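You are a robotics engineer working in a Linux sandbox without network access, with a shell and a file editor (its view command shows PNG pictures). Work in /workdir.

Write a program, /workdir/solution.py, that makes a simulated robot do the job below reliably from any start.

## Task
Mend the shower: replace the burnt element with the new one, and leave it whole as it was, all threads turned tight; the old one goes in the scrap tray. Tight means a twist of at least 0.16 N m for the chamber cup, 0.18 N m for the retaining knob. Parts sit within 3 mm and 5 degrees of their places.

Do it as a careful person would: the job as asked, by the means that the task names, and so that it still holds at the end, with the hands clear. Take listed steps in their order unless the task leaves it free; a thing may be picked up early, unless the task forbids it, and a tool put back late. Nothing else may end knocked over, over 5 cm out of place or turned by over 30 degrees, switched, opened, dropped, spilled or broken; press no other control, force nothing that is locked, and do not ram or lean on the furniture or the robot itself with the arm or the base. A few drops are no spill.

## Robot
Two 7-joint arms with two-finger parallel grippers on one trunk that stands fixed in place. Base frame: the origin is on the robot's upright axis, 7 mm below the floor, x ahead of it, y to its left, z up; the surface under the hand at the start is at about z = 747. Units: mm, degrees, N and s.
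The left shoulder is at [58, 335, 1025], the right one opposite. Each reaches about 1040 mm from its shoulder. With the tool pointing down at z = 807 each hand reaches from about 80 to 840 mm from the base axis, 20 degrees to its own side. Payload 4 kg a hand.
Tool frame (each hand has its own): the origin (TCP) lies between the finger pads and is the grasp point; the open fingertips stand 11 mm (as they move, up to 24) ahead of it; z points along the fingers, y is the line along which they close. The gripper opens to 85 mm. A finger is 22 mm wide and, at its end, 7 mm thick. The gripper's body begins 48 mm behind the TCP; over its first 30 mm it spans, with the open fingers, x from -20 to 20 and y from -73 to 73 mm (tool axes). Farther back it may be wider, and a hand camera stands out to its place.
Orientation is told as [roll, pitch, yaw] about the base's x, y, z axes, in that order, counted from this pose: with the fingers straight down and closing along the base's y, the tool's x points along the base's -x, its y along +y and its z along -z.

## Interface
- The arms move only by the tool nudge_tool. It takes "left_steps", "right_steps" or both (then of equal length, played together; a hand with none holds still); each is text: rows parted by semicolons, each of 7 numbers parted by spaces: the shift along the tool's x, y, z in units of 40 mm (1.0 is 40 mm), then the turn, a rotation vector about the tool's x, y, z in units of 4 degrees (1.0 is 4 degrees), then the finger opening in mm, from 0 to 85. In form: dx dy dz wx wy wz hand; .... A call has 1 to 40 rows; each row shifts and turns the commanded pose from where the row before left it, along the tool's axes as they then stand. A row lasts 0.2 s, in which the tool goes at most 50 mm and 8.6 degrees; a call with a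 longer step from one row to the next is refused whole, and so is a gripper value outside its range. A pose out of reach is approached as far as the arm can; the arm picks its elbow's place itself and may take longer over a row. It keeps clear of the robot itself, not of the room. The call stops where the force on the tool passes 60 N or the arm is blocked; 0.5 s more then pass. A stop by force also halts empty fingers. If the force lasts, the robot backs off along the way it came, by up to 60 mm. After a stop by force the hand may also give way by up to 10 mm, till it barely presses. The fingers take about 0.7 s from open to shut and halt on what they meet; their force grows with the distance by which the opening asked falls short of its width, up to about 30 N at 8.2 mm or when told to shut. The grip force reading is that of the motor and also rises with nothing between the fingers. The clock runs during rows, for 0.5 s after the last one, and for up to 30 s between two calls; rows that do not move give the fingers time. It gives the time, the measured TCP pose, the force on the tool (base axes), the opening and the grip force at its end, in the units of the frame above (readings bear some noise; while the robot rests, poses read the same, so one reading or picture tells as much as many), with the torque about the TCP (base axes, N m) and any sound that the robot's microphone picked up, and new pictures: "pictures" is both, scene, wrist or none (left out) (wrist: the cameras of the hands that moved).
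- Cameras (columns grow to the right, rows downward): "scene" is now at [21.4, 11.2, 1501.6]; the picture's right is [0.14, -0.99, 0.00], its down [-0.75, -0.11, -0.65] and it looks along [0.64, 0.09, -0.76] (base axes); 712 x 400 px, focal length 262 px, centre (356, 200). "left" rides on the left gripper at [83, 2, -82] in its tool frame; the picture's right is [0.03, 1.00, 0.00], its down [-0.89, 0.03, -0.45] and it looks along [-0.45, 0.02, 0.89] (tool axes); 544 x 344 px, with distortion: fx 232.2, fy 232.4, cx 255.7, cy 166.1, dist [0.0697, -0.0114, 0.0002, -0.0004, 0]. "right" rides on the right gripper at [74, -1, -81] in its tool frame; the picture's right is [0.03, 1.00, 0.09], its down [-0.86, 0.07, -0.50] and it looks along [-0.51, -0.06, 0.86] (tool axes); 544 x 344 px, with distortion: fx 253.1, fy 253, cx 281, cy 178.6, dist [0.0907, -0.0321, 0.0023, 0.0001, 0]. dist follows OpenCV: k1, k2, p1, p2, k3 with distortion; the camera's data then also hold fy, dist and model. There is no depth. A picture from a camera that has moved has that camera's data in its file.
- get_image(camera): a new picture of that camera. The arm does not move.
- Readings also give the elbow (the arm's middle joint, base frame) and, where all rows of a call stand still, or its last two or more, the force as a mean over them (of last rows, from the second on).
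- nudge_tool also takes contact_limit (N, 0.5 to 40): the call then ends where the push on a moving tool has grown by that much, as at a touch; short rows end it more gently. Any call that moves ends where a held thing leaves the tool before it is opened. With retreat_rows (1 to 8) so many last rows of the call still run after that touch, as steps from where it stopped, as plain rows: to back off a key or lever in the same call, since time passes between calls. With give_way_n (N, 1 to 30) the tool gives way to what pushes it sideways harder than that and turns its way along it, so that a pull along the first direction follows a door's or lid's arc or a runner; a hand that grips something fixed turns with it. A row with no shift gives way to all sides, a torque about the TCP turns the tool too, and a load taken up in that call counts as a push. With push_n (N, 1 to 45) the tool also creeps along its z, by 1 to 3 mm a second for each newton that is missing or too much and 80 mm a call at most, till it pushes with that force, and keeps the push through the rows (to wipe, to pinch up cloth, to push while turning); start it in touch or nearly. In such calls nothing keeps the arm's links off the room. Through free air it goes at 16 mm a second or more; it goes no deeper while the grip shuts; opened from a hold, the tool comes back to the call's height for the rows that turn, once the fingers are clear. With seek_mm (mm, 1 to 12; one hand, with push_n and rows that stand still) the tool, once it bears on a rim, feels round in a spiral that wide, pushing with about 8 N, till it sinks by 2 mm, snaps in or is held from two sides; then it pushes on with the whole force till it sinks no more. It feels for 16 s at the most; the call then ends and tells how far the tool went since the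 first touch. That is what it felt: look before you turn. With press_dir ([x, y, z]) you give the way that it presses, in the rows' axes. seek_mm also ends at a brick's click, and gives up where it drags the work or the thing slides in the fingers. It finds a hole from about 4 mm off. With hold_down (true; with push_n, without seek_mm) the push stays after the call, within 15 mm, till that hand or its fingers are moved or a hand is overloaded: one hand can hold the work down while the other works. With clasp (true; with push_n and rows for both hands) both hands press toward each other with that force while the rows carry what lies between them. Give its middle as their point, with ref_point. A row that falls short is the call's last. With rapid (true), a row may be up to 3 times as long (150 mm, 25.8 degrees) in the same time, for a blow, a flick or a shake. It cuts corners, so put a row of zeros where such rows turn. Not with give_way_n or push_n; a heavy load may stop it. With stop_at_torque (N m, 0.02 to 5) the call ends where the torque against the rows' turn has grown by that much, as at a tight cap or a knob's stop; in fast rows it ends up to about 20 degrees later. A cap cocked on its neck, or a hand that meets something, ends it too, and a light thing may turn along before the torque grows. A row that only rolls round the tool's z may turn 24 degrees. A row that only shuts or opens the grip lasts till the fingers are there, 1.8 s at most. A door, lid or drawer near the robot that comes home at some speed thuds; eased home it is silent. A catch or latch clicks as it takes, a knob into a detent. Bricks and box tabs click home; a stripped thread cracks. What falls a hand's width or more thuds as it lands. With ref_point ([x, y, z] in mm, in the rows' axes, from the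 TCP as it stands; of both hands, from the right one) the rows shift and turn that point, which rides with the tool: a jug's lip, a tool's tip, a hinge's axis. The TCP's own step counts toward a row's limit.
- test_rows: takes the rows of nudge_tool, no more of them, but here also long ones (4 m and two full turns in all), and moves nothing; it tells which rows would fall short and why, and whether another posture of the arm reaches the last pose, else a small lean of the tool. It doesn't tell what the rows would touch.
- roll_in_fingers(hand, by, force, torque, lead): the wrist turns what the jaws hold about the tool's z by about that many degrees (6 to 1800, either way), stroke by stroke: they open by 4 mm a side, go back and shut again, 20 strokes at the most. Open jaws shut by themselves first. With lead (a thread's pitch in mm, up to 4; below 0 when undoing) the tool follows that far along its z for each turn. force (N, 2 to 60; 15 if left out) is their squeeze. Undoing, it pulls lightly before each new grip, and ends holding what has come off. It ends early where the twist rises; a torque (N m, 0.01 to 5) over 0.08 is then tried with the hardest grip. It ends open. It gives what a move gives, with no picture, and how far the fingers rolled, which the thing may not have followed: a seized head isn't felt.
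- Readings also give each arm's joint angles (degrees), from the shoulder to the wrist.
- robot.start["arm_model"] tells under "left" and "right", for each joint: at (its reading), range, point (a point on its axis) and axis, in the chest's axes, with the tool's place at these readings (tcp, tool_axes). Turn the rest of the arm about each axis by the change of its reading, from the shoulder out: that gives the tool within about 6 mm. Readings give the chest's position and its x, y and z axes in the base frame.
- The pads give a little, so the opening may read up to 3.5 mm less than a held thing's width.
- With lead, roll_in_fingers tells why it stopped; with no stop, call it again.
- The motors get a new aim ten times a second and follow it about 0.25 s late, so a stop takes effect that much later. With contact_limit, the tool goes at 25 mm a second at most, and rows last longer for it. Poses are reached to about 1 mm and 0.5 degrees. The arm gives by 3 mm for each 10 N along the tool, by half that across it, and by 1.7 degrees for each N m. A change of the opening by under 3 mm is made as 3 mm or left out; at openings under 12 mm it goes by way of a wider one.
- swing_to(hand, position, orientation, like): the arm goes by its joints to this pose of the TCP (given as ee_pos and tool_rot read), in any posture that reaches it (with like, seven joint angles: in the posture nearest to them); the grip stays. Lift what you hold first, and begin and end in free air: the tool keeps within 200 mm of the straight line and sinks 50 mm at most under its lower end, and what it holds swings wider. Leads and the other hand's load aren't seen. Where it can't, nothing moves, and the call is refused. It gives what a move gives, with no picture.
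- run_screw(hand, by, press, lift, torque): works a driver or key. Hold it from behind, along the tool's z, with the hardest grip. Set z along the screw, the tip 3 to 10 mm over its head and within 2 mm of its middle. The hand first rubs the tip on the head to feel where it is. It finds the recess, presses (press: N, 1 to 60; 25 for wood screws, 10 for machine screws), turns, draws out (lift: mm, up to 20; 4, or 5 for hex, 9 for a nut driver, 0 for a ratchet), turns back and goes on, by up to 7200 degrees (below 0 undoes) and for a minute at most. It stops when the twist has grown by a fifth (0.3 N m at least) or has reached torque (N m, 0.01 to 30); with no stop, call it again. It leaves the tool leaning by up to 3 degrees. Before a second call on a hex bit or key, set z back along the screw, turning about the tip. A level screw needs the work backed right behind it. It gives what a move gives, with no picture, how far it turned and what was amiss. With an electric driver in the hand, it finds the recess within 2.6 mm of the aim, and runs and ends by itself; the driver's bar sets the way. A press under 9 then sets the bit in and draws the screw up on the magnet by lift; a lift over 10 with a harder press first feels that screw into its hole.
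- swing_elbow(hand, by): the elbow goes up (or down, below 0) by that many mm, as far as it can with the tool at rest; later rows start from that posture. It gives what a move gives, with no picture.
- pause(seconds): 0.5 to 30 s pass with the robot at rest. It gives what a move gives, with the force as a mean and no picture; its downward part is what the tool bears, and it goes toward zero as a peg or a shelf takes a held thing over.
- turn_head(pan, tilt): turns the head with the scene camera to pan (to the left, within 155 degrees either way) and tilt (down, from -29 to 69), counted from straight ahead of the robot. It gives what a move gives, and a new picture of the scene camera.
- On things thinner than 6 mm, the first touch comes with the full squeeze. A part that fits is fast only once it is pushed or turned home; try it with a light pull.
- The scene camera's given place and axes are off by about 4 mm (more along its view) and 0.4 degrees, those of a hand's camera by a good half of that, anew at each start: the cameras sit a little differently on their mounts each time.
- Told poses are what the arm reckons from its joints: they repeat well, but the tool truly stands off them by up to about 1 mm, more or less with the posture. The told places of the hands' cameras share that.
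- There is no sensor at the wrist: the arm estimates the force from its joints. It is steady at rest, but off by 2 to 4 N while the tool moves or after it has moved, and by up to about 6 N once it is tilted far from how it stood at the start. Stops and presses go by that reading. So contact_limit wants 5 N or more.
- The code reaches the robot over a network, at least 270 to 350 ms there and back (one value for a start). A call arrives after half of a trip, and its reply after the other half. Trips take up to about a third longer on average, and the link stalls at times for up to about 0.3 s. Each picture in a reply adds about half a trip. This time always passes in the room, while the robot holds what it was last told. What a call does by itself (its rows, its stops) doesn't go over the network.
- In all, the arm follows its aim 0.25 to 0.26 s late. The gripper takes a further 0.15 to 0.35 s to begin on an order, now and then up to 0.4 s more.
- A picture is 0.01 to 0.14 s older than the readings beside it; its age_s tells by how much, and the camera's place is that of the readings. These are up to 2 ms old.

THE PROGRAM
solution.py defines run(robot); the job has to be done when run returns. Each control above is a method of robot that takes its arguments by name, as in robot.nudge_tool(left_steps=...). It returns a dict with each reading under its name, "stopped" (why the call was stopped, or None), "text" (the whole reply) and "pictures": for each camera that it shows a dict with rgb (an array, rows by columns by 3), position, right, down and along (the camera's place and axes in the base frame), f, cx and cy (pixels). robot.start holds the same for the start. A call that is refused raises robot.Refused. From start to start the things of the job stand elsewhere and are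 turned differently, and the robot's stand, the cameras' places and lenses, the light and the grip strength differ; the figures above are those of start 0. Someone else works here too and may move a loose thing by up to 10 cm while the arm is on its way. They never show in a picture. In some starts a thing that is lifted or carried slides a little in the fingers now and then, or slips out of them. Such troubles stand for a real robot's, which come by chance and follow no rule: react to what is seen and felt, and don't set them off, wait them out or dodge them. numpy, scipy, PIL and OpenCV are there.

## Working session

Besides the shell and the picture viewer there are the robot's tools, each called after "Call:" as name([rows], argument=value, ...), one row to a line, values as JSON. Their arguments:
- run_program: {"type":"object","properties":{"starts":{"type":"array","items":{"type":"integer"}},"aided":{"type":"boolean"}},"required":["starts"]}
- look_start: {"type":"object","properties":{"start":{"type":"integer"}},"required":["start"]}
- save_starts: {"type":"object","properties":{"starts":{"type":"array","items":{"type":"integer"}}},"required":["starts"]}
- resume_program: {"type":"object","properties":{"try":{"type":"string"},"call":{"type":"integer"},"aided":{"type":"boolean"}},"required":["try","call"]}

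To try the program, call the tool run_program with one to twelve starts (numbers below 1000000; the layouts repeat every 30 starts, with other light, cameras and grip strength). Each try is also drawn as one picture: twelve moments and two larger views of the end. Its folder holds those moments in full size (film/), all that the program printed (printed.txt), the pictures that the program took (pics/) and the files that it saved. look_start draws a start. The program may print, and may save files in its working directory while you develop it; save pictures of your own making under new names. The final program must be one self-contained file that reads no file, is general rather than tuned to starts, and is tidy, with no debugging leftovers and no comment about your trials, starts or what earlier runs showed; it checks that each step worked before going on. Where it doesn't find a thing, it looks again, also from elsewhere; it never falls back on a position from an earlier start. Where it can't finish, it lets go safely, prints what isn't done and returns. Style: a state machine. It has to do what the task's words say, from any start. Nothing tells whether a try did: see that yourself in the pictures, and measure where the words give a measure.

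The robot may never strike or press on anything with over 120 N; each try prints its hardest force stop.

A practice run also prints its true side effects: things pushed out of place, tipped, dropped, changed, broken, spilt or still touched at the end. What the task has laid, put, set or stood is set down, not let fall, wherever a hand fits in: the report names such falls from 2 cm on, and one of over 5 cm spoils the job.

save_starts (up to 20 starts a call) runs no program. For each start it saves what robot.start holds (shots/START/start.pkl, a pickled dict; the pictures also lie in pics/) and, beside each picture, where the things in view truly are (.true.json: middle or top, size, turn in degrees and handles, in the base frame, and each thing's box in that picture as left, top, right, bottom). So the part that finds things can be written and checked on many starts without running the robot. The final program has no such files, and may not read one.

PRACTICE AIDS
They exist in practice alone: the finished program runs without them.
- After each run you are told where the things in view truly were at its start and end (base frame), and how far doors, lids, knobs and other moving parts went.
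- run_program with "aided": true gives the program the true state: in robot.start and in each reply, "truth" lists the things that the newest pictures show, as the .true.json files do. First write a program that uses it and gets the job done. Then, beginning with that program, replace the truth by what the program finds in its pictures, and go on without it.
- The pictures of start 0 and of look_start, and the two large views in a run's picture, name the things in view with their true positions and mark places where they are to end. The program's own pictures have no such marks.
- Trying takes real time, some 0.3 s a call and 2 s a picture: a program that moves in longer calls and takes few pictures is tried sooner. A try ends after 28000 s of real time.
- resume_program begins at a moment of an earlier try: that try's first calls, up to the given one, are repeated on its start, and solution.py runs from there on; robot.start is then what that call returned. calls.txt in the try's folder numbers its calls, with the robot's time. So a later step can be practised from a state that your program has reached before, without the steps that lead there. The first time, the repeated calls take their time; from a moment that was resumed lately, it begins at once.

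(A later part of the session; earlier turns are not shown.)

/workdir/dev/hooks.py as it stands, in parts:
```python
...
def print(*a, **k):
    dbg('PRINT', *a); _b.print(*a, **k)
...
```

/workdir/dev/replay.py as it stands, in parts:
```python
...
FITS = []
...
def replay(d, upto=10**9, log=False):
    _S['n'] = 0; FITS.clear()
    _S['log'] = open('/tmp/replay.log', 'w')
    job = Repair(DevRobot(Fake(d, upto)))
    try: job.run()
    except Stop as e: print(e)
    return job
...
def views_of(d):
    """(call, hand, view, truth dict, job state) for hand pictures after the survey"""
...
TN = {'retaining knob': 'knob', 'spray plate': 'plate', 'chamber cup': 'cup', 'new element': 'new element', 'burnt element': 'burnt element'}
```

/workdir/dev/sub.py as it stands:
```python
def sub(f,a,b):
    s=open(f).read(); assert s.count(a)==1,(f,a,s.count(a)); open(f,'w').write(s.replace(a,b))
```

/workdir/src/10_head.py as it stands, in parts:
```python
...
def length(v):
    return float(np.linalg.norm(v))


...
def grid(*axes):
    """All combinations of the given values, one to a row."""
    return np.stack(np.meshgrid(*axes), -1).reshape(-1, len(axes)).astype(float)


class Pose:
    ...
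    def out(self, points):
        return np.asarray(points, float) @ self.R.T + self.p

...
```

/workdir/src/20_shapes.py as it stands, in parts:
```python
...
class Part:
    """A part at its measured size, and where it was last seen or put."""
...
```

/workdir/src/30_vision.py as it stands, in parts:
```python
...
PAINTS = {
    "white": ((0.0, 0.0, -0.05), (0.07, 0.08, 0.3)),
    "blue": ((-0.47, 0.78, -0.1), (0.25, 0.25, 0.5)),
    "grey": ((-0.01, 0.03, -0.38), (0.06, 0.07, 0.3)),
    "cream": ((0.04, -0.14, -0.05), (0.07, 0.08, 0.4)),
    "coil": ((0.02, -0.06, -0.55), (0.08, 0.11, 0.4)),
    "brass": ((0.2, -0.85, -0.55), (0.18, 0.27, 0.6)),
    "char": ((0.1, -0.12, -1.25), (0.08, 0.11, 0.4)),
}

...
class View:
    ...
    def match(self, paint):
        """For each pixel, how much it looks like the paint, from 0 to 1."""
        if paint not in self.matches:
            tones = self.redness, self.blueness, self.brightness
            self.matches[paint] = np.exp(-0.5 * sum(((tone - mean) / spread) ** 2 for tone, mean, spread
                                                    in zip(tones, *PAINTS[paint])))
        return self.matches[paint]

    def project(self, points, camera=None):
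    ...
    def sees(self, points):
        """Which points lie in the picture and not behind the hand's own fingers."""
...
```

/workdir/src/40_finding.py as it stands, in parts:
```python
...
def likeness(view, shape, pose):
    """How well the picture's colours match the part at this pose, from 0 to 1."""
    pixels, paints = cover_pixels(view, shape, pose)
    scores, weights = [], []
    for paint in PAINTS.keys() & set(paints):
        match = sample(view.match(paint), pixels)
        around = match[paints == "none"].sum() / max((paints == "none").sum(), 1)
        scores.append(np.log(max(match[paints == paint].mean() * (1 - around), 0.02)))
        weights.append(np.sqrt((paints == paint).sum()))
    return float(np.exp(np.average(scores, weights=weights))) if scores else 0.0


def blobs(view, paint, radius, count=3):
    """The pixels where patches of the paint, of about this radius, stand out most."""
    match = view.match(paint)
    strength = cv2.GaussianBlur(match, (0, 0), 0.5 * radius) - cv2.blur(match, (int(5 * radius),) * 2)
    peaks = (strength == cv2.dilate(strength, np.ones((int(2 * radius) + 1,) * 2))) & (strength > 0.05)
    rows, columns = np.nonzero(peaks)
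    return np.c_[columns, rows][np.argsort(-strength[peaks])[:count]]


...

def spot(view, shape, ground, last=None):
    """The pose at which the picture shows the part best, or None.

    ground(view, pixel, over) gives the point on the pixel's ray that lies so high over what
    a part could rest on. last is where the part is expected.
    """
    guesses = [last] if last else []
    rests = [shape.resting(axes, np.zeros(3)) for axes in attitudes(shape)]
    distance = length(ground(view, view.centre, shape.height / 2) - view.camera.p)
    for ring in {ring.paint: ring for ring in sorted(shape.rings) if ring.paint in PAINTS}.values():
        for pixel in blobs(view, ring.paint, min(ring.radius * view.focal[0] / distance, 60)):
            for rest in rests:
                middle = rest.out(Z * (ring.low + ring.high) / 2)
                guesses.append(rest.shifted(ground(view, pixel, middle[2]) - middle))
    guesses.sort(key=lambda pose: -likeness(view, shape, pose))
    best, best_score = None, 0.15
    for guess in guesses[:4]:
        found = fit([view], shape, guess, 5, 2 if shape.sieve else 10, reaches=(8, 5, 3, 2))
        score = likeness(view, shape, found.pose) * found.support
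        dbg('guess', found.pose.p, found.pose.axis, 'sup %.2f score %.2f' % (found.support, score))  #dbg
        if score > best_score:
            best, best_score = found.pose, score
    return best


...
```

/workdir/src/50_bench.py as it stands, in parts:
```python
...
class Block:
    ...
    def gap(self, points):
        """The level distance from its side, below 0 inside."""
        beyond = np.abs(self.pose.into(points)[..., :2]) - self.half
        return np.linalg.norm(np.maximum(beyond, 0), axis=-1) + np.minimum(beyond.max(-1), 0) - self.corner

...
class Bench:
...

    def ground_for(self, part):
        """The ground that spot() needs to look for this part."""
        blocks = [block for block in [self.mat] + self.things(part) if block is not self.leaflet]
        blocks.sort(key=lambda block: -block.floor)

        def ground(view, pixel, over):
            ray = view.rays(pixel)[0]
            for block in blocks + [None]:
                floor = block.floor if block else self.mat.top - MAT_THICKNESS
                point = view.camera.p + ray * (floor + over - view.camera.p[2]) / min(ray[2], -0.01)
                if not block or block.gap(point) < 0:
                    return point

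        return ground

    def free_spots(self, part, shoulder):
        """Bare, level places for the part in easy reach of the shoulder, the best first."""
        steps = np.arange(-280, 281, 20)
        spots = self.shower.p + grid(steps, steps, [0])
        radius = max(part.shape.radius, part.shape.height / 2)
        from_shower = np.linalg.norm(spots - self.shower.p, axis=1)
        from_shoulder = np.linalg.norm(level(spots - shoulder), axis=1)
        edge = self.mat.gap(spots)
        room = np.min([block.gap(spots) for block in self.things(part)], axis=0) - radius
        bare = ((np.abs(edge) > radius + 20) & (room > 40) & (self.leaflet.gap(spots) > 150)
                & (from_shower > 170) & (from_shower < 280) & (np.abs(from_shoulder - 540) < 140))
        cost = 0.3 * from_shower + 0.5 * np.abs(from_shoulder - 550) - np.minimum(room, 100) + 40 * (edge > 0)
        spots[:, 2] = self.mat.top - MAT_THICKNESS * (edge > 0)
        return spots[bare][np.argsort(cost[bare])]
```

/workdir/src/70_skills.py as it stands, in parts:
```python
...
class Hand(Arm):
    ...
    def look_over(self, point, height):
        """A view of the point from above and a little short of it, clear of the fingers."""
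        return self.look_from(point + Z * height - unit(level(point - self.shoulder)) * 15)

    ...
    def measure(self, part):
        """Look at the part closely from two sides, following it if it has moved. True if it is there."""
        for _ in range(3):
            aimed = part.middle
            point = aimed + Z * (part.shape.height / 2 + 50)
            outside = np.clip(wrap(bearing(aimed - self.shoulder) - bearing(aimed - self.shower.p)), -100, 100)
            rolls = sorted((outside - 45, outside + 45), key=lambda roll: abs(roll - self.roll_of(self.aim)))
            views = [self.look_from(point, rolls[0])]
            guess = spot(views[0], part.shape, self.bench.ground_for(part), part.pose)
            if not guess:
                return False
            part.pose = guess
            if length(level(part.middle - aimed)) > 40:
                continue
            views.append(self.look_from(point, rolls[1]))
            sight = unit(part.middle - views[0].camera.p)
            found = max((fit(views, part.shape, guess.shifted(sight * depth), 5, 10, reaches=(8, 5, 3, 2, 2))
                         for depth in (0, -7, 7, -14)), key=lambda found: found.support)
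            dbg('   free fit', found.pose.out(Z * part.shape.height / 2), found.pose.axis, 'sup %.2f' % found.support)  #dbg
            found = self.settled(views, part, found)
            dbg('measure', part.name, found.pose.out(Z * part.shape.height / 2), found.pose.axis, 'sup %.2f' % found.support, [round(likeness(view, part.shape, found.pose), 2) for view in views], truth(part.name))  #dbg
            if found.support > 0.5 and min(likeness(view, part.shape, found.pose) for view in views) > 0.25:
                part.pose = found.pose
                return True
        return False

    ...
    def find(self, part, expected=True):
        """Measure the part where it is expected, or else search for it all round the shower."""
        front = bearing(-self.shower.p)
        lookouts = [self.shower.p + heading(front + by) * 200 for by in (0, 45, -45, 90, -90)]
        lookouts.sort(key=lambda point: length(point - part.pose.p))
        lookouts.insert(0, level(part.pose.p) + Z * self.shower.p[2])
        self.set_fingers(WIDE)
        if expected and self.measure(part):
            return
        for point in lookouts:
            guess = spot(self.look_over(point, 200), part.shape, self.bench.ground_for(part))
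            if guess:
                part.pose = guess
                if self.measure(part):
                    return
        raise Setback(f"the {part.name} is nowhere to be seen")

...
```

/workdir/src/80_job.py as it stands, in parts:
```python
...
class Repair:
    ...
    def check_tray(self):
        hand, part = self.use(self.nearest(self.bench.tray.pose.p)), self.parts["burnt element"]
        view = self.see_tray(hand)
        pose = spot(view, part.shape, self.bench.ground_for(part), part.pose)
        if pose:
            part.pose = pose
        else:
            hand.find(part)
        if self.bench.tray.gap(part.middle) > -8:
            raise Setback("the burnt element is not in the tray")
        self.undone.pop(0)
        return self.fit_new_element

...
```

```bash
cd /workdir && python3 - <<'E'
exec(open('dev/sub.py').read())
sub('src/30_vision.py','''    "blue": ((-0.47, 0.78, -0.1), (0.25, 0.25, 0.5)),
    "grey": ((-0.01, 0.03, -0.38), (0.06, 0.07, 0.3)),
    "cream": ((0.04, -0.14, -0.05), (0.07, 0.08, 0.4)),
    "coil": ((0.02, -0.06, -0.55), (0.08, 0.11, 0.4)),
    "brass": ((0.2, -0.85, -0.55), (0.18, 0.27, 0.6)),
    "char": ((0.1, -0.12, -1.25), (0.08, 0.11, 0.4)),
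''','''    "blue": ((-0.4, 0.72, -0.2), (0.22, 0.24, 0.5)),
    "grey": ((0.0, 0.03, -0.5), (0.07, 0.08, 0.35)),
    "cream": ((0.04, -0.14, -0.1), (0.07, 0.08, 0.4)),
    "coil": ((0.02, -0.05, -0.6), (0.08, 0.11, 0.4)),
    "brass": ((0.18, -0.8, -0.7), (0.18, 0.3, 0.6)),
    "char": ((0.16, -0.17, -1.2), (0.12, 0.11, 0.35)),
''')
sub('src/30_vision.py','''            self.matches[paint] = np.exp(-0.5 * sum(((tone - mean) / spread) ** 2 for tone, mean, spread
                                                    in zip(tones, *PAINTS[paint])))
''','''            misses = [(tone - mean) / spread for tone, mean, spread in zip(tones, *PAINTS[paint])]
            self.matches[paint] = np.exp(-0.5 * sum(miss ** 2 for miss in misses))
            if paint in ("white", "cream"):
                overexposed = (self.rgb.max(2) > 250) & (self.rgb.min(2) > 190)
                self.matches[paint][overexposed] = 0.8
''')
sub('src/40_finding.py','''(1 - around), 0.02)))
        weights.append(np.sqrt((paints == paint).sum()))''','''(1 - around), 0.03)))
        weights.append((paints == paint).sum())''')
sub('src/40_finding.py','''def blobs(view, paint, radius, count=3):
    """The pixels where patches of the paint, of about this radius, stand out most."""''','''def blobs(view, paint, radius):
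    """The pixels where patches of the paint, of about this radius, stand out; the clearest first."""''')
sub('src/40_finding.py','[np.argsort(-strength[peaks])[:count]]','[np.argsort(-strength[peaks])[:30]]')
sub('src/40_finding.py','''    a part could rest on. last is where the part is expected.''','''    a part could rest on. last is where the part is expected; possible(point) bounds the search.''')
sub('src/40_finding.py','def spot(view, shape, ground, last=None):','def spot(view, shape, ground, last=None, possible=lambda point: True):')
sub('src/40_finding.py','''        for pixel in blobs(view, ring.paint, min(ring.radius * view.focal[0] / distance, 60)):
''','''        pixels = blobs(view, ring.paint, min(ring.radius * view.focal[0] / distance, 60))
        for pixel in [pixel for pixel in pixels if possible(ground(view, pixel, ring.radius))][:3]:
''')
sub('src/50_bench.py','''    def ground_for(self, part):
        """The ground that spot() needs to look for this part."""
''','''    def spot(self, view, part, last=None):
        """The pose at which the view shows the part resting on the bench, or None."""
''')
sub('src/50_bench.py','''        return ground

''','''        def possible(point):
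            return length(point - self.shower.p) < 450 and self.mat.gap(point) < 240 and self.leaflet.gap(point) > 0

        return spot(view, part.shape, ground, last, possible)

''')
sub('src/50_bench.py','np.minimum(room, 100) + 40 * (edge > 0)','np.minimum(room, 70) + 40 * (edge > 0)')
sub('src/50_bench.py','(np.abs(edge) > radius + 20) & (room > 40)','(np.abs(edge) > radius + 20) & (edge < 150) & (room > 40)')
sub('src/70_skills.py','spot(views[0], part.shape, self.bench.ground_for(part), part.pose)','self.bench.spot(views[0], part, part.pose)')
sub('src/70_skills.py','spot(self.look_over(point, 200), part.shape, self.bench.ground_for(part))','self.bench.spot(self.look_over(point, 200), part)')
sub('src/80_job.py','spot(view, part.shape, self.bench.ground_for(part), part.pose)','self.bench.spot(view, part, part.pose)')
E
cat > /tmp/r.py <<'E'
exec(open('/workdir/dev/replay.py').read())
from multiprocessing import Pool
cv2.setNumThreads(1)
def work(d):
    rows=[]
    for n,h,v,T,job in views_of(d):
        if v.opening<70 or n%2: continue
        b=job['bench']; b.parts={}
        for tn,name in TN.items():
            t=T.get(tn)
            if name in('plate','knob') and (not t or t['foot_top_z'][0]>b.mat.top+5): continue
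            part=Part(name,h.scale,None)
            vis=bool(t) and v.sees(np.array(t['centre'])+grid([-25,25],[-25,25],[0])).all()
            g=b.spot(v,part)
            sc=sup=0; err=-1
            if g:
                f=[f for f in FITS if f[4].pose is g][0][4]; sup=f.support; sc=likeness(v,part.shape,g)
                err=length(v.project(g.out(Z*part.shape.height/2))-v.project(np.array(t['centre']))) if t else 999
            FITS.clear()
            rows.append((d[-2:],n,name,vis,err,sc,sup,length(np.array(t['centre'])-v.camera.p) if t else 0))
    return rows
if __name__=='__main__':
    rows=sum(Pool(2).map(work,sorted(glob.glob('runs/021_*'))),[])
    pickle.dump(rows,open('/tmp/rows.pkl','wb'))
    for name in TN.values():
        R=[r for r in rows if r[2]==name]
        hit=[r[5]*r[6] for r in R if 0<=r[4]<8]
        _b.print(name,'hits',len(hit),np.percentile(hit or [0],[0,10,50]),'missed',[(r[0],r[1],round(r[7])) for r in R if r[3] and not 0<=r[4]<8])
        F=sorted([r for r in R if r[4]>=8],key=lambda r:-r[5]*r[6]); _b.print('   false',len(F),'of',len(R),[(r[0],r[1],round(r[5],2),round(float(r[6]),2)) for r in F[:12]])
E
time python3 /tmp/r.py 2>&1
```

```text
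knob hits 8 [0.21 0.28 0.33] missed [('18', 270, 306)]
   false 2 of 32 [('18', 270, 0.69, 0.51), ('t5', 334, 0.34, 0.54)]
plate hits 4 [0.5  0.52 0.59] missed [('18', 270, 366), ('t7', 194, 417)]
   false 10 of 44 [('18', 270, 0.66, 0.75), ('t7', 222, 0.66, 0.5), ('t3', 252, 0.49, 0.49), ('t7', 386, 0.53, 0.46), ('t3', 188, 0.37, 0.61), ('t5', 178, 0.54, 0.4), ('t3', 214, 0.52, 0.37), ('t3', 186, 0.45, 0.41), ('t3', 254, 0.53, 0.34), ('t5', 176, 0.47, 0.36)]
cup hits 3 [0.21 0.25 0.42] missed [('18', 158, 200)]
   false 22 of 85 [('t7', 402, 0.54, 0.72), ('t7', 312, 0.55, 0.62), ('t5', 230, 0.48, 0.62), ('t7', 314, 0.58, 0.46), ('t7', 404, 0.51, 0.45), ('18', 158, 0.51, 0.45), ('t3', 188, 0.48, 0.46), ('t3', 252, 0.47, 0.44), ('t3', 304, 0.44, 0.42), ('18', 270, 0.37, 0.49), ('t3', 214, 0.4, 0.44), ('t5', 296, 0.48, 0.36)]
new element hits 70 [0.16 0.37 0.46] missed [('t8', 56, 394)]
   false 5 of 85 [('t9', 198, 0.37, 0.55), ('t9', 158, 0.31, 0.62), ('t9', 122, 0.42, 0.42), ('t8', 120, 0.37, 0.41), ('t9', 152, 0.43, 0.36)]
burnt element hits 8 [0.17 0.17 0.32] missed [('26', 220, 362), ('t8', 118, 396), ('t8', 236, 430)]
   false 6 of 85 [('t8', 198, 0.64, 0.73), ('t8', 196, 0.62, 0.7), ('26', 140, 0.49, 0.75), ('26', 220, 0.44, 0.56), ('t8', 236, 0.31, 0.5), ('t5', 230, 0.38, 0.4)]
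real	0m43.250s
user	1m14.604s
sys	0m0.204s
```

```bash
cd /workdir && ls && wc -l src/*.py && cat src/10_head.py src/20_shapes.py src/60_arm.py
```

```text
dev
pics
runs
shots
solution.py
src
start0
  110 src/10_head.py
  114 src/20_shapes.py
  229 src/30_vision.py
  105 src/40_finding.py
  126 src/50_bench.py
  204 src/60_arm.py
  400 src/70_skills.py
  266 src/80_job.py
 1554 total
"""Mend the electric shower: open it, swap the element, close it tight.

Lengths are in mm, angles in degrees, all in the robot's base frame unless noted.
"""
from collections import Counter, namedtuple

import cv2
import numpy as np
from scipy.optimize import least_squares
from scipy.spatial.transform import Rotation


class Setback(Exception):
    """A step did not work out. The state machine recovers and tries it again."""


# ---------------------------------------------------------------- geometry

X, Y, Z = np.eye(3)
TOOL_DOWN = np.diag([-1.0, 1.0, -1.0])


def unit(v):
    return v / np.maximum(np.linalg.norm(v, axis=-1, keepdims=True), 1e-9)


def length(v):
    return float(np.linalg.norm(v))


def level(v):
    """The horizontal part of a vector."""
    return np.asarray(v, float) * [1, 1, 0]


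def turn(vector):
    """The rotation matrix of a rotation vector."""
    return Rotation.from_rotvec(np.array(vector, float), degrees=True).as_matrix()


def turn_vector(matrix):
    return Rotation.from_matrix(matrix).as_rotvec(degrees=True)


def angle_between(a, b):
    return float(np.degrees(np.arctan2(length(np.cross(a, b)), a @ b)))


def turn_onto(a, b):
    """The shortest rotation that takes direction a to direction b."""
    about = np.cross(a, b)
    if length(about) < 1e-9:
        about = np.cross(a, X if abs(a[0]) < 0.9 else Y)
    return turn(unit(about) * angle_between(a, b))


def bearing(v):
    return float(np.degrees(np.arctan2(v[1], v[0])))


def heading(degrees):
    return turn(Z * degrees) @ X


def wrap(degrees):
    return (degrees + 180) % 360 - 180


def grid(*axes):
    """All combinations of the given values, one to a row."""
    return np.stack(np.meshgrid(*axes), -1).reshape(-1, len(axes)).astype(float)


class Pose:
    """A place p and the axes R of a frame."""

    def __init__(self, p, R=None):
        self.p = np.array(p, float)
        self.R = np.eye(3) if R is None else np.array(R, float)

    @property
    def axis(self):
        return self.R[:, 2]

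    def __matmul__(self, other):
        return Pose(self.out(other.p), self.R @ other.R)

    def inverse(self):
        return Pose(-self.p @ self.R, self.R.T)

    def out(self, points):
        return np.asarray(points, float) @ self.R.T + self.p

    def into(self, points):
        return (np.asarray(points, float) - self.p) @ self.R

    def shifted(self, by):
        return Pose(self.p + by, self.R)

    def rolled(self, degrees):
        return Pose(self.p, self.R @ turn(Z * degrees))

    def turned(self, rotation, about):
        return Pose(about + rotation @ (self.p - about), rotation @ self.R)

    def toward(self, other, share):
        return Pose(self.p + (other.p - self.p) * share,
                    self.R @ turn(turn_vector(self.R.T @ other.R) * share))


# ---------------------------------------------------------------- the parts

Ring = namedtuple("Ring", "radius low high paint")


class Shape:
    """A round part as a stack of cylinders on its z axis, in the proportions of the shower.

    The true size is measured at each start and applied with scaled().
    """

    def __init__(self, rings, sieve=None, scale=1.0):
        self.rings = [Ring(*ring) for ring in rings]
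        self.sieve = sieve      # height of the face with the spray holes, if it has one
        self.scale = scale
        self.height = max(ring.high for ring in self.rings)
        widest = max(self.rings)
        self.radius = widest.radius
        self.taper = bearing([widest.low, widest.radius - self.rings[0].radius])    # its slope when lying

    def scaled(self, k):
        rings = [(r * k, low * k, high * k, paint) for r, low, high, paint in self.rings]
        return Shape(rings, self.sieve and self.sieve * k, self.scale * k)

    def under(self, other, at):
        """This shape with another one stacked on it at the given height."""
        rings = [(r, low + at, high + at, paint) for r, low, high, paint in other.rings]
        sieve = other.sieve + at if other.sieve else self.sieve
        return Shape(self.rings + rings, sieve, self.scale)

    def cast(self, eye, rays):
        """For unit rays from the eye: the first ring hit (-1 for none) and the distance to it."""
        a = np.maximum(rays[:, 0] ** 2 + rays[:, 1] ** 2, 1e-12)
        b = rays[:, :2] @ eye[:2]
        rise = np.where(np.abs(rays[:, 2]) < 1e-9, 1e-9, rays[:, 2])
        first, nearest = np.full(len(rays), -1), np.full(len(rays), np.inf)
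        for index, ring in enumerate(self.rings):
            square = b * b - a * (eye[:2] @ eye[:2] - ring.radius ** 2)
            root = np.sqrt(np.maximum(square, 0))
            ends = (np.array([[ring.low], [ring.high]]) - eye[2]) / rise
            enter = np.maximum((-b - root) / a, ends.min(0))
            leave = np.minimum((-b + root) / a, ends.max(0))
            hit = (square > 0) & (enter < leave) & (enter > 0) & (enter < nearest)
            first[hit], nearest[hit] = index, enter[hit]
        return first, nearest

    def rims(self, count=16):
        """Points round the ends of all rings."""
        round_ = np.linspace(0, 2 * np.pi, count, endpoint=False)
        circle = np.c_[np.cos(round_), np.sin(round_), 0 * round_]
        return np.vstack([circle * ring.radius + Z * z
                          for ring in self.rings for z in (ring.low, ring.high)])

    def resting(self, axes, spot):
        """The pose with these axes in which the part rests with its middle over the spot."""
        lowest = (self.rims() @ axes.T)[:, 2].min()
        return Pose(spot - level(axes[:, 2]) * self.height / 2 - Z * lowest, axes)


ELEMENT_SEAT, CUP_SEAT, PLATE_SEAT, KNOB_SEAT = 62.3, 62.8, 78.3, 118.3    # over the mat
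SIEVE_RADII = np.array([36.0, 45.0, 54.0])

KNOB = Shape([(16, 0, 28, "blue")])
PLATE = Shape([(62, 0, 16, "white"), (28.5, 16, 40, "white")], sieve=16)
CUP = Shape([(24.5, 0, 52, "grey"), (3.8, 52, 79, "grey")])
COVER = CUP.under(PLATE, PLATE_SEAT - CUP_SEAT).under(KNOB, KNOB_SEAT - CUP_SEAT)
NEW = Shape([(11.3, 0, 10.3, "brass"), (9, 10.3, 34.6, "coil"), (14.5, 34.6, 45.4, "cream")])
BURNT = Shape([(11.3, 0, 10.3, "brass"), (10, 10.3, 34.6, "char"), (14.5, 34.6, 45.4, "char")])
BOWL = Shape([(50, 0, 35, "bowl"), (58, 35, 55, "bowl"), (62, 55, 78, "bowl")])
OPEN_SHOWER = BOWL.under(Shape([(62.4, 0, 1.1, "white")]), 77)
SHOWER = BOWL.under(PLATE, PLATE_SEAT).under(KNOB, KNOB_SEAT)

# handle: the ring to grip; seat: the foot's height over the mat; entry: how far over its seat
# the part stands at most once it has found its way in; pitch and turns: those of its thread
Kind = namedtuple("Kind", "shape handle seat entry pitch turns")
KINDS = {
    "burnt element": Kind(BURNT, 2, ELEMENT_SEAT, 4.0, None, 0),
    "new element": Kind(NEW, 2, ELEMENT_SEAT, 4.0, None, 0),
    "cup": Kind(CUP, 0, CUP_SEAT, 9.0, 3.0, 2.3),
    "plate": Kind(PLATE, 1, PLATE_SEAT, 4.0, None, 0),
    "knob": Kind(KNOB, 0, KNOB_SEAT, 13.0, 1.25, 6.0),
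    "cover": Kind(COVER, 4, CUP_SEAT, 9.0, 3.0, 2.3),      # cup, plate and knob in one piece
}


class Part:
    """A part at its measured size, and where it was last seen or put."""

    def __init__(self, name, scale, pose):
        kind = KINDS[name]
        self.name, self.pose = name, pose
        self.shape = kind.shape.scaled(scale)
        self.handle = self.shape.rings[kind.handle]
        self.width = 2 * self.handle.radius
        self.seat = kind.seat * scale
        self.entry, self.pitch, self.turns = kind.entry, kind.pitch, kind.turns
        self.mounted = False

    @property
    def middle(self):
        return self.pose.out(Z * self.shape.height / 2)

    @property
    def grip_point(self):
        return self.pose.out(Z * (self.handle.high - 1))

    @property
    def upright(self):
        return self.pose.axis[2] > 0.9

    def mount(self, shower, over=0.0):
        self.pose, self.mounted = shower.shifted(Z * (self.seat + over)), True


# ---------------------------------------------------------------- moving

WIDE = 85.0             # the gripper's full opening
CLEARANCE = 15.0        # kept from things while travelling
TOUCH = 6.0             # N, the change of force that counts as a touch
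ROLL = 150.0            # how far the wrist rolls to either side
EASY_REACH, FULL_REACH = 0.972, 0.99    # shares of the stretched arm's length


def hand_points(opening):
    """Points on the outside of the fingers, gripper, camera and wrist, in the tool's frame."""
    gap, tip = opening / 2, fingertip(opening)
    half = np.vstack([grid([-11, 0, 11], [gap, gap + 7], [tip, tip - 12]),
                      grid([-12, 0, 12], [gap, gap + 14], [tip - 25, tip - 40]),
                      grid([-20, 0, 20], [gap + 5, gap + 28], [tip - 52]),
                      grid([-24, 0, 24], [0, 25, 50, 76], [-45, -80]),
                      grid([-45, 0, 45], [0, 42], [-80, -130, -200, -310]),
                      grid([50, 80, 108], [0, 25, 48], [-62, -115])])
    return np.vstack([half, half * [1, -1, 1]])


class Arm:
    """One arm: its reach, and its moves over the bench."""

    def __init__(self, robot, side, bench):
        self.robot, self.side, self.bench = robot, side, bench
        self.mirror = 1 if side == "left" else -1
        model = robot.start["arm_model"][side]
        chest = Pose(robot.start["chest position"], np.transpose(robot.start["chest axes"]))
        joints = chest.out(model["point"])
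        self.shoulder = level(joints[0]) + Z * joints[1, 2]
        self.upper, self.fore = length(joints[3] - joints[1]), length(joints[5] - joints[3])
        self.hand = length(chest.out(model["tcp"]) - joints[5])
        self.home = self.stance(self.shoulder + [360, 90 * self.mirror, 5])
        self.reply = robot.start
        self.aim = self.pose            # the commanded pose
        self.opening = WIDE             # the commanded opening
        self.load = self.held = None    # the loose part in the fingers, and its pose in the tool
        self.heard = ""

    def reading(self, name):
        return np.array(self.reply[f"{self.side}_{name}"], float)

    @property
    def pose(self):
        axes = Rotation.from_euler("xyz", self.reading("tool_rot"), degrees=True).as_matrix()
        return Pose(self.reading("ee_pos"), axes @ TOOL_DOWN)

    @property
    def width(self):
        return float(self.reading("gripper_width"))

    @property
    def snapped(self):
        """Whether a push fit was last heard to snap in rather than to pop out."""
        return self.heard.rfind("snap") > self.heard.rfind("pop")

    # ---- poses

    def stance(self, point, roll=0.0, axis=-Z):
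        """The tool at the point, pointing along the axis; unrolled, its camera is on the far side."""
        upright = turn(Z * (bearing(point - self.shoulder) + 180)) @ TOOL_DOWN
        return Pose(point, turn_onto(-Z, axis) @ upright).rolled(roll)

    def roll_of(self, pose):
        return bearing(self.stance(pose.p, 0, pose.axis).R.T @ pose.R[:, 0])

    def to_wrist(self, pose):
        return pose.p - pose.axis * self.hand - self.shoulder

    def leant(self, pose, reach=EASY_REACH):
        """The pose, leant outward as little as brings it within reach."""
        about = np.cross(unit(level(pose.p - self.shoulder)), Z)
        for _ in range(120):
            if length(self.to_wrist(pose)) < reach * (self.upper + self.fore):
                break
            pose = pose.turned(turn(about * 0.5), pose.p)
        return pose

    def posture(self, pose):
        """The joint angles that reach the pose with the elbow up."""
        reach = self.to_wrist(pose)
        cosine = (reach @ reach - self.upper ** 2 - self.fore ** 2) / (2 * self.upper * self.fore)
        elbow = np.degrees(np.arccos(np.clip(cosine, -1, 1)))
        lift = angle_between(Z, reach) - bearing(X * self.upper + heading(elbow) * self.fore)
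        forearm = turn(Z * bearing(reach)) @ turn(Y * (lift + elbow))
        twist, bend, roll = Rotation.from_matrix(forearm.T @ pose.R).as_euler("ZYZ", degrees=True)
        return [-self.mirror * bearing(reach), lift, 0.0, float(elbow),
                self.mirror * float(twist), float(bend), self.mirror * wrap(float(roll) + 180)]

    def is_easy(self, pose):
        """Whether the arm gets to the pose well clear of its joints' ends and dead points."""
        _, _, _, elbow, twist, bend, roll = self.posture(pose)
        return (18 < elbow < 138 and abs(twist) < 100 and 20 < bend < 110 and abs(roll) < ROLL + 5
                and abs(self.roll_of(pose)) < 170 and abs(roll * self.mirror - self.roll_of(pose)) < 90)

    def room(self, pose, margin=CLEARANCE, opening=None, without=None):
        """How far the hand and its load could sink from the pose before they meet something."""
        points = hand_points(self.width if opening is None else opening)
        if self.load and self.load is not without:
            points = np.vstack([points, self.held.out(self.load.shape.rims()), self.held.p])
        points = pose.out(points)
        return float((points[:, 2] - self.bench.heights(points, margin, without or self.load)).min())

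    def cleared(self, pose, clearance=CLEARANCE):
        return pose.shifted(Z * max(clearance - self.room(pose), 0))

    # ---- moves

    def note(self, reply):
        """Take in a reply; a load that has left the fingers is a setback."""
        self.reply = reply
        self.heard += str(reply.get("heard") or "")
        if self.load:
            part, part.pose = self.load, self.pose @ self.held
            if self.width < 12 or "left the" in (reply["stopped"] or ""):
                self.load, self.aim = None, self.pose
                raise Setback(f"the {part.name} slipped out of the fingers")
        return reply["stopped"]

    def play(self, poses, **options):
        """Run one row to each pose. Returns why the move was stopped, or None."""
        for first in range(0, len(poses), 40):
            rows, last = [], self.aim
            for pose in poses[first:first + 40]:
                step, last = last.inverse() @ pose, pose
                numbers = [*step.p / 40, *turn_vector(step.R) / 4, self.opening]
                rows.append(" ".join(f"{number:.5f}" for number in numbers))
            reply = self.robot.nudge_tool(**{f"{self.side}_steps": "; ".join(rows)}, **options)
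            stopped = self.note(reply)
            if stopped or length(self.pose.p - last.p) > 5 or length(turn_vector(self.pose.R.T @ last.R)) > 5:
                self.aim = self.pose
                return stopped or "fell short of its aim"
            self.aim = last
        return None

    def line(self, targets, step):
        """Poses along straight lines through the targets, a row apart."""
        poses, start = [], self.aim
        for target in targets:
            count = 1 + int(max(length(target.p - start.p) / step,
                                length(turn_vector(start.R.T @ target.R)) / 7.5))
            poses += [self.leant(start.toward(target, (k + 1) / count), FULL_REACH) for k in range(count)]
            start = poses[-1]
        return poses

    def go(self, *targets, step=35.0):
        stopped = self.play(self.line(targets, step))
        if stopped:
            raise Setback(f"the {self.side} arm {stopped}")
        dbg('   track', self.pose.p - self.aim.p, turn_vector(self.pose.R @ self.aim.R.T))  #dbg
        self.aim = self.aim.toward(self.pose, 0.2)      # works off a lasting offset, move by move

    def feel(self, target, limit=TOUCH, step=2.0):
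        """Move toward the target until something resists. True if something did."""
        start = self.aim
        way = unit(target.p - start.p)
        stopped = self.play(self.line([target], step), contact_limit=limit)
        if stopped:
            share = (self.pose.p - start.p) @ way / length(target.p - start.p)
            self.aim = self.leant(start.toward(target, share), FULL_REACH)
        return bool(stopped)

    def roll(self, degrees, feed=0.0, step=22.0, **options):
        """Roll about the tool's axis while feeding along it. True if the roll was stopped."""
        shares = np.linspace(0, 1, 2 + int(abs(degrees) / step))[1:]
        poses = [self.aim.shifted(self.aim.axis * feed * k).rolled(degrees * k) for k in shares]
        return bool(self.play(poses, **options))

    def press(self, force, **options):
        """Push straight down with this force, starting in touch."""
        self.play([self.aim] * 8, push_n=force, press_dir=(-Z @ self.aim.R).tolist(), **options)
        self.aim = self.pose

    def set_fingers(self, opening):
        self.opening = float(np.clip(opening, 0, WIDE))
        self.play([self.aim])

    def travel(self, target):
        """Go to the target over the top of everything on the bench."""
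        start = self.aim
        ends = np.array([[*pose.p, *pose.axis, self.roll_of(pose)] for pose in (start, target)])
        turning = np.hypot(ends[1, 6] - ends[0, 6], angle_between(start.axis, target.axis))
        count = 2 + int(max(length(target.p - start.p) / 34, turning / 6.5))
        way = [self.stance(row[:3], row[6], unit(row[3:6])) for row in np.linspace(*ends, count)]
        lowest = max(pose.p[2] - self.room(pose) for pose in way) + CLEARANCE
        self.go(*[pose.shifted(Z * max(lowest - pose.p[2], 0)) for pose in way], target)

    def swing_home(self):
        """Go home by the joints, which also brings the arm into its elbow-up posture."""
        angles = Rotation.from_matrix(self.home.R @ TOOL_DOWN).as_euler("xyz", degrees=True)
        self.note(self.robot.swing_to(hand=self.side, position=self.home.p.tolist(),
                                      orientation=angles.tolist(), like=self.posture(self.home)))
        self.aim = self.home

    @property
    def at_home(self):
        return length(self.pose.p - self.home.p) < 10

    def go_home(self):
        if not self.at_home:
            self.travel(self.home)
```

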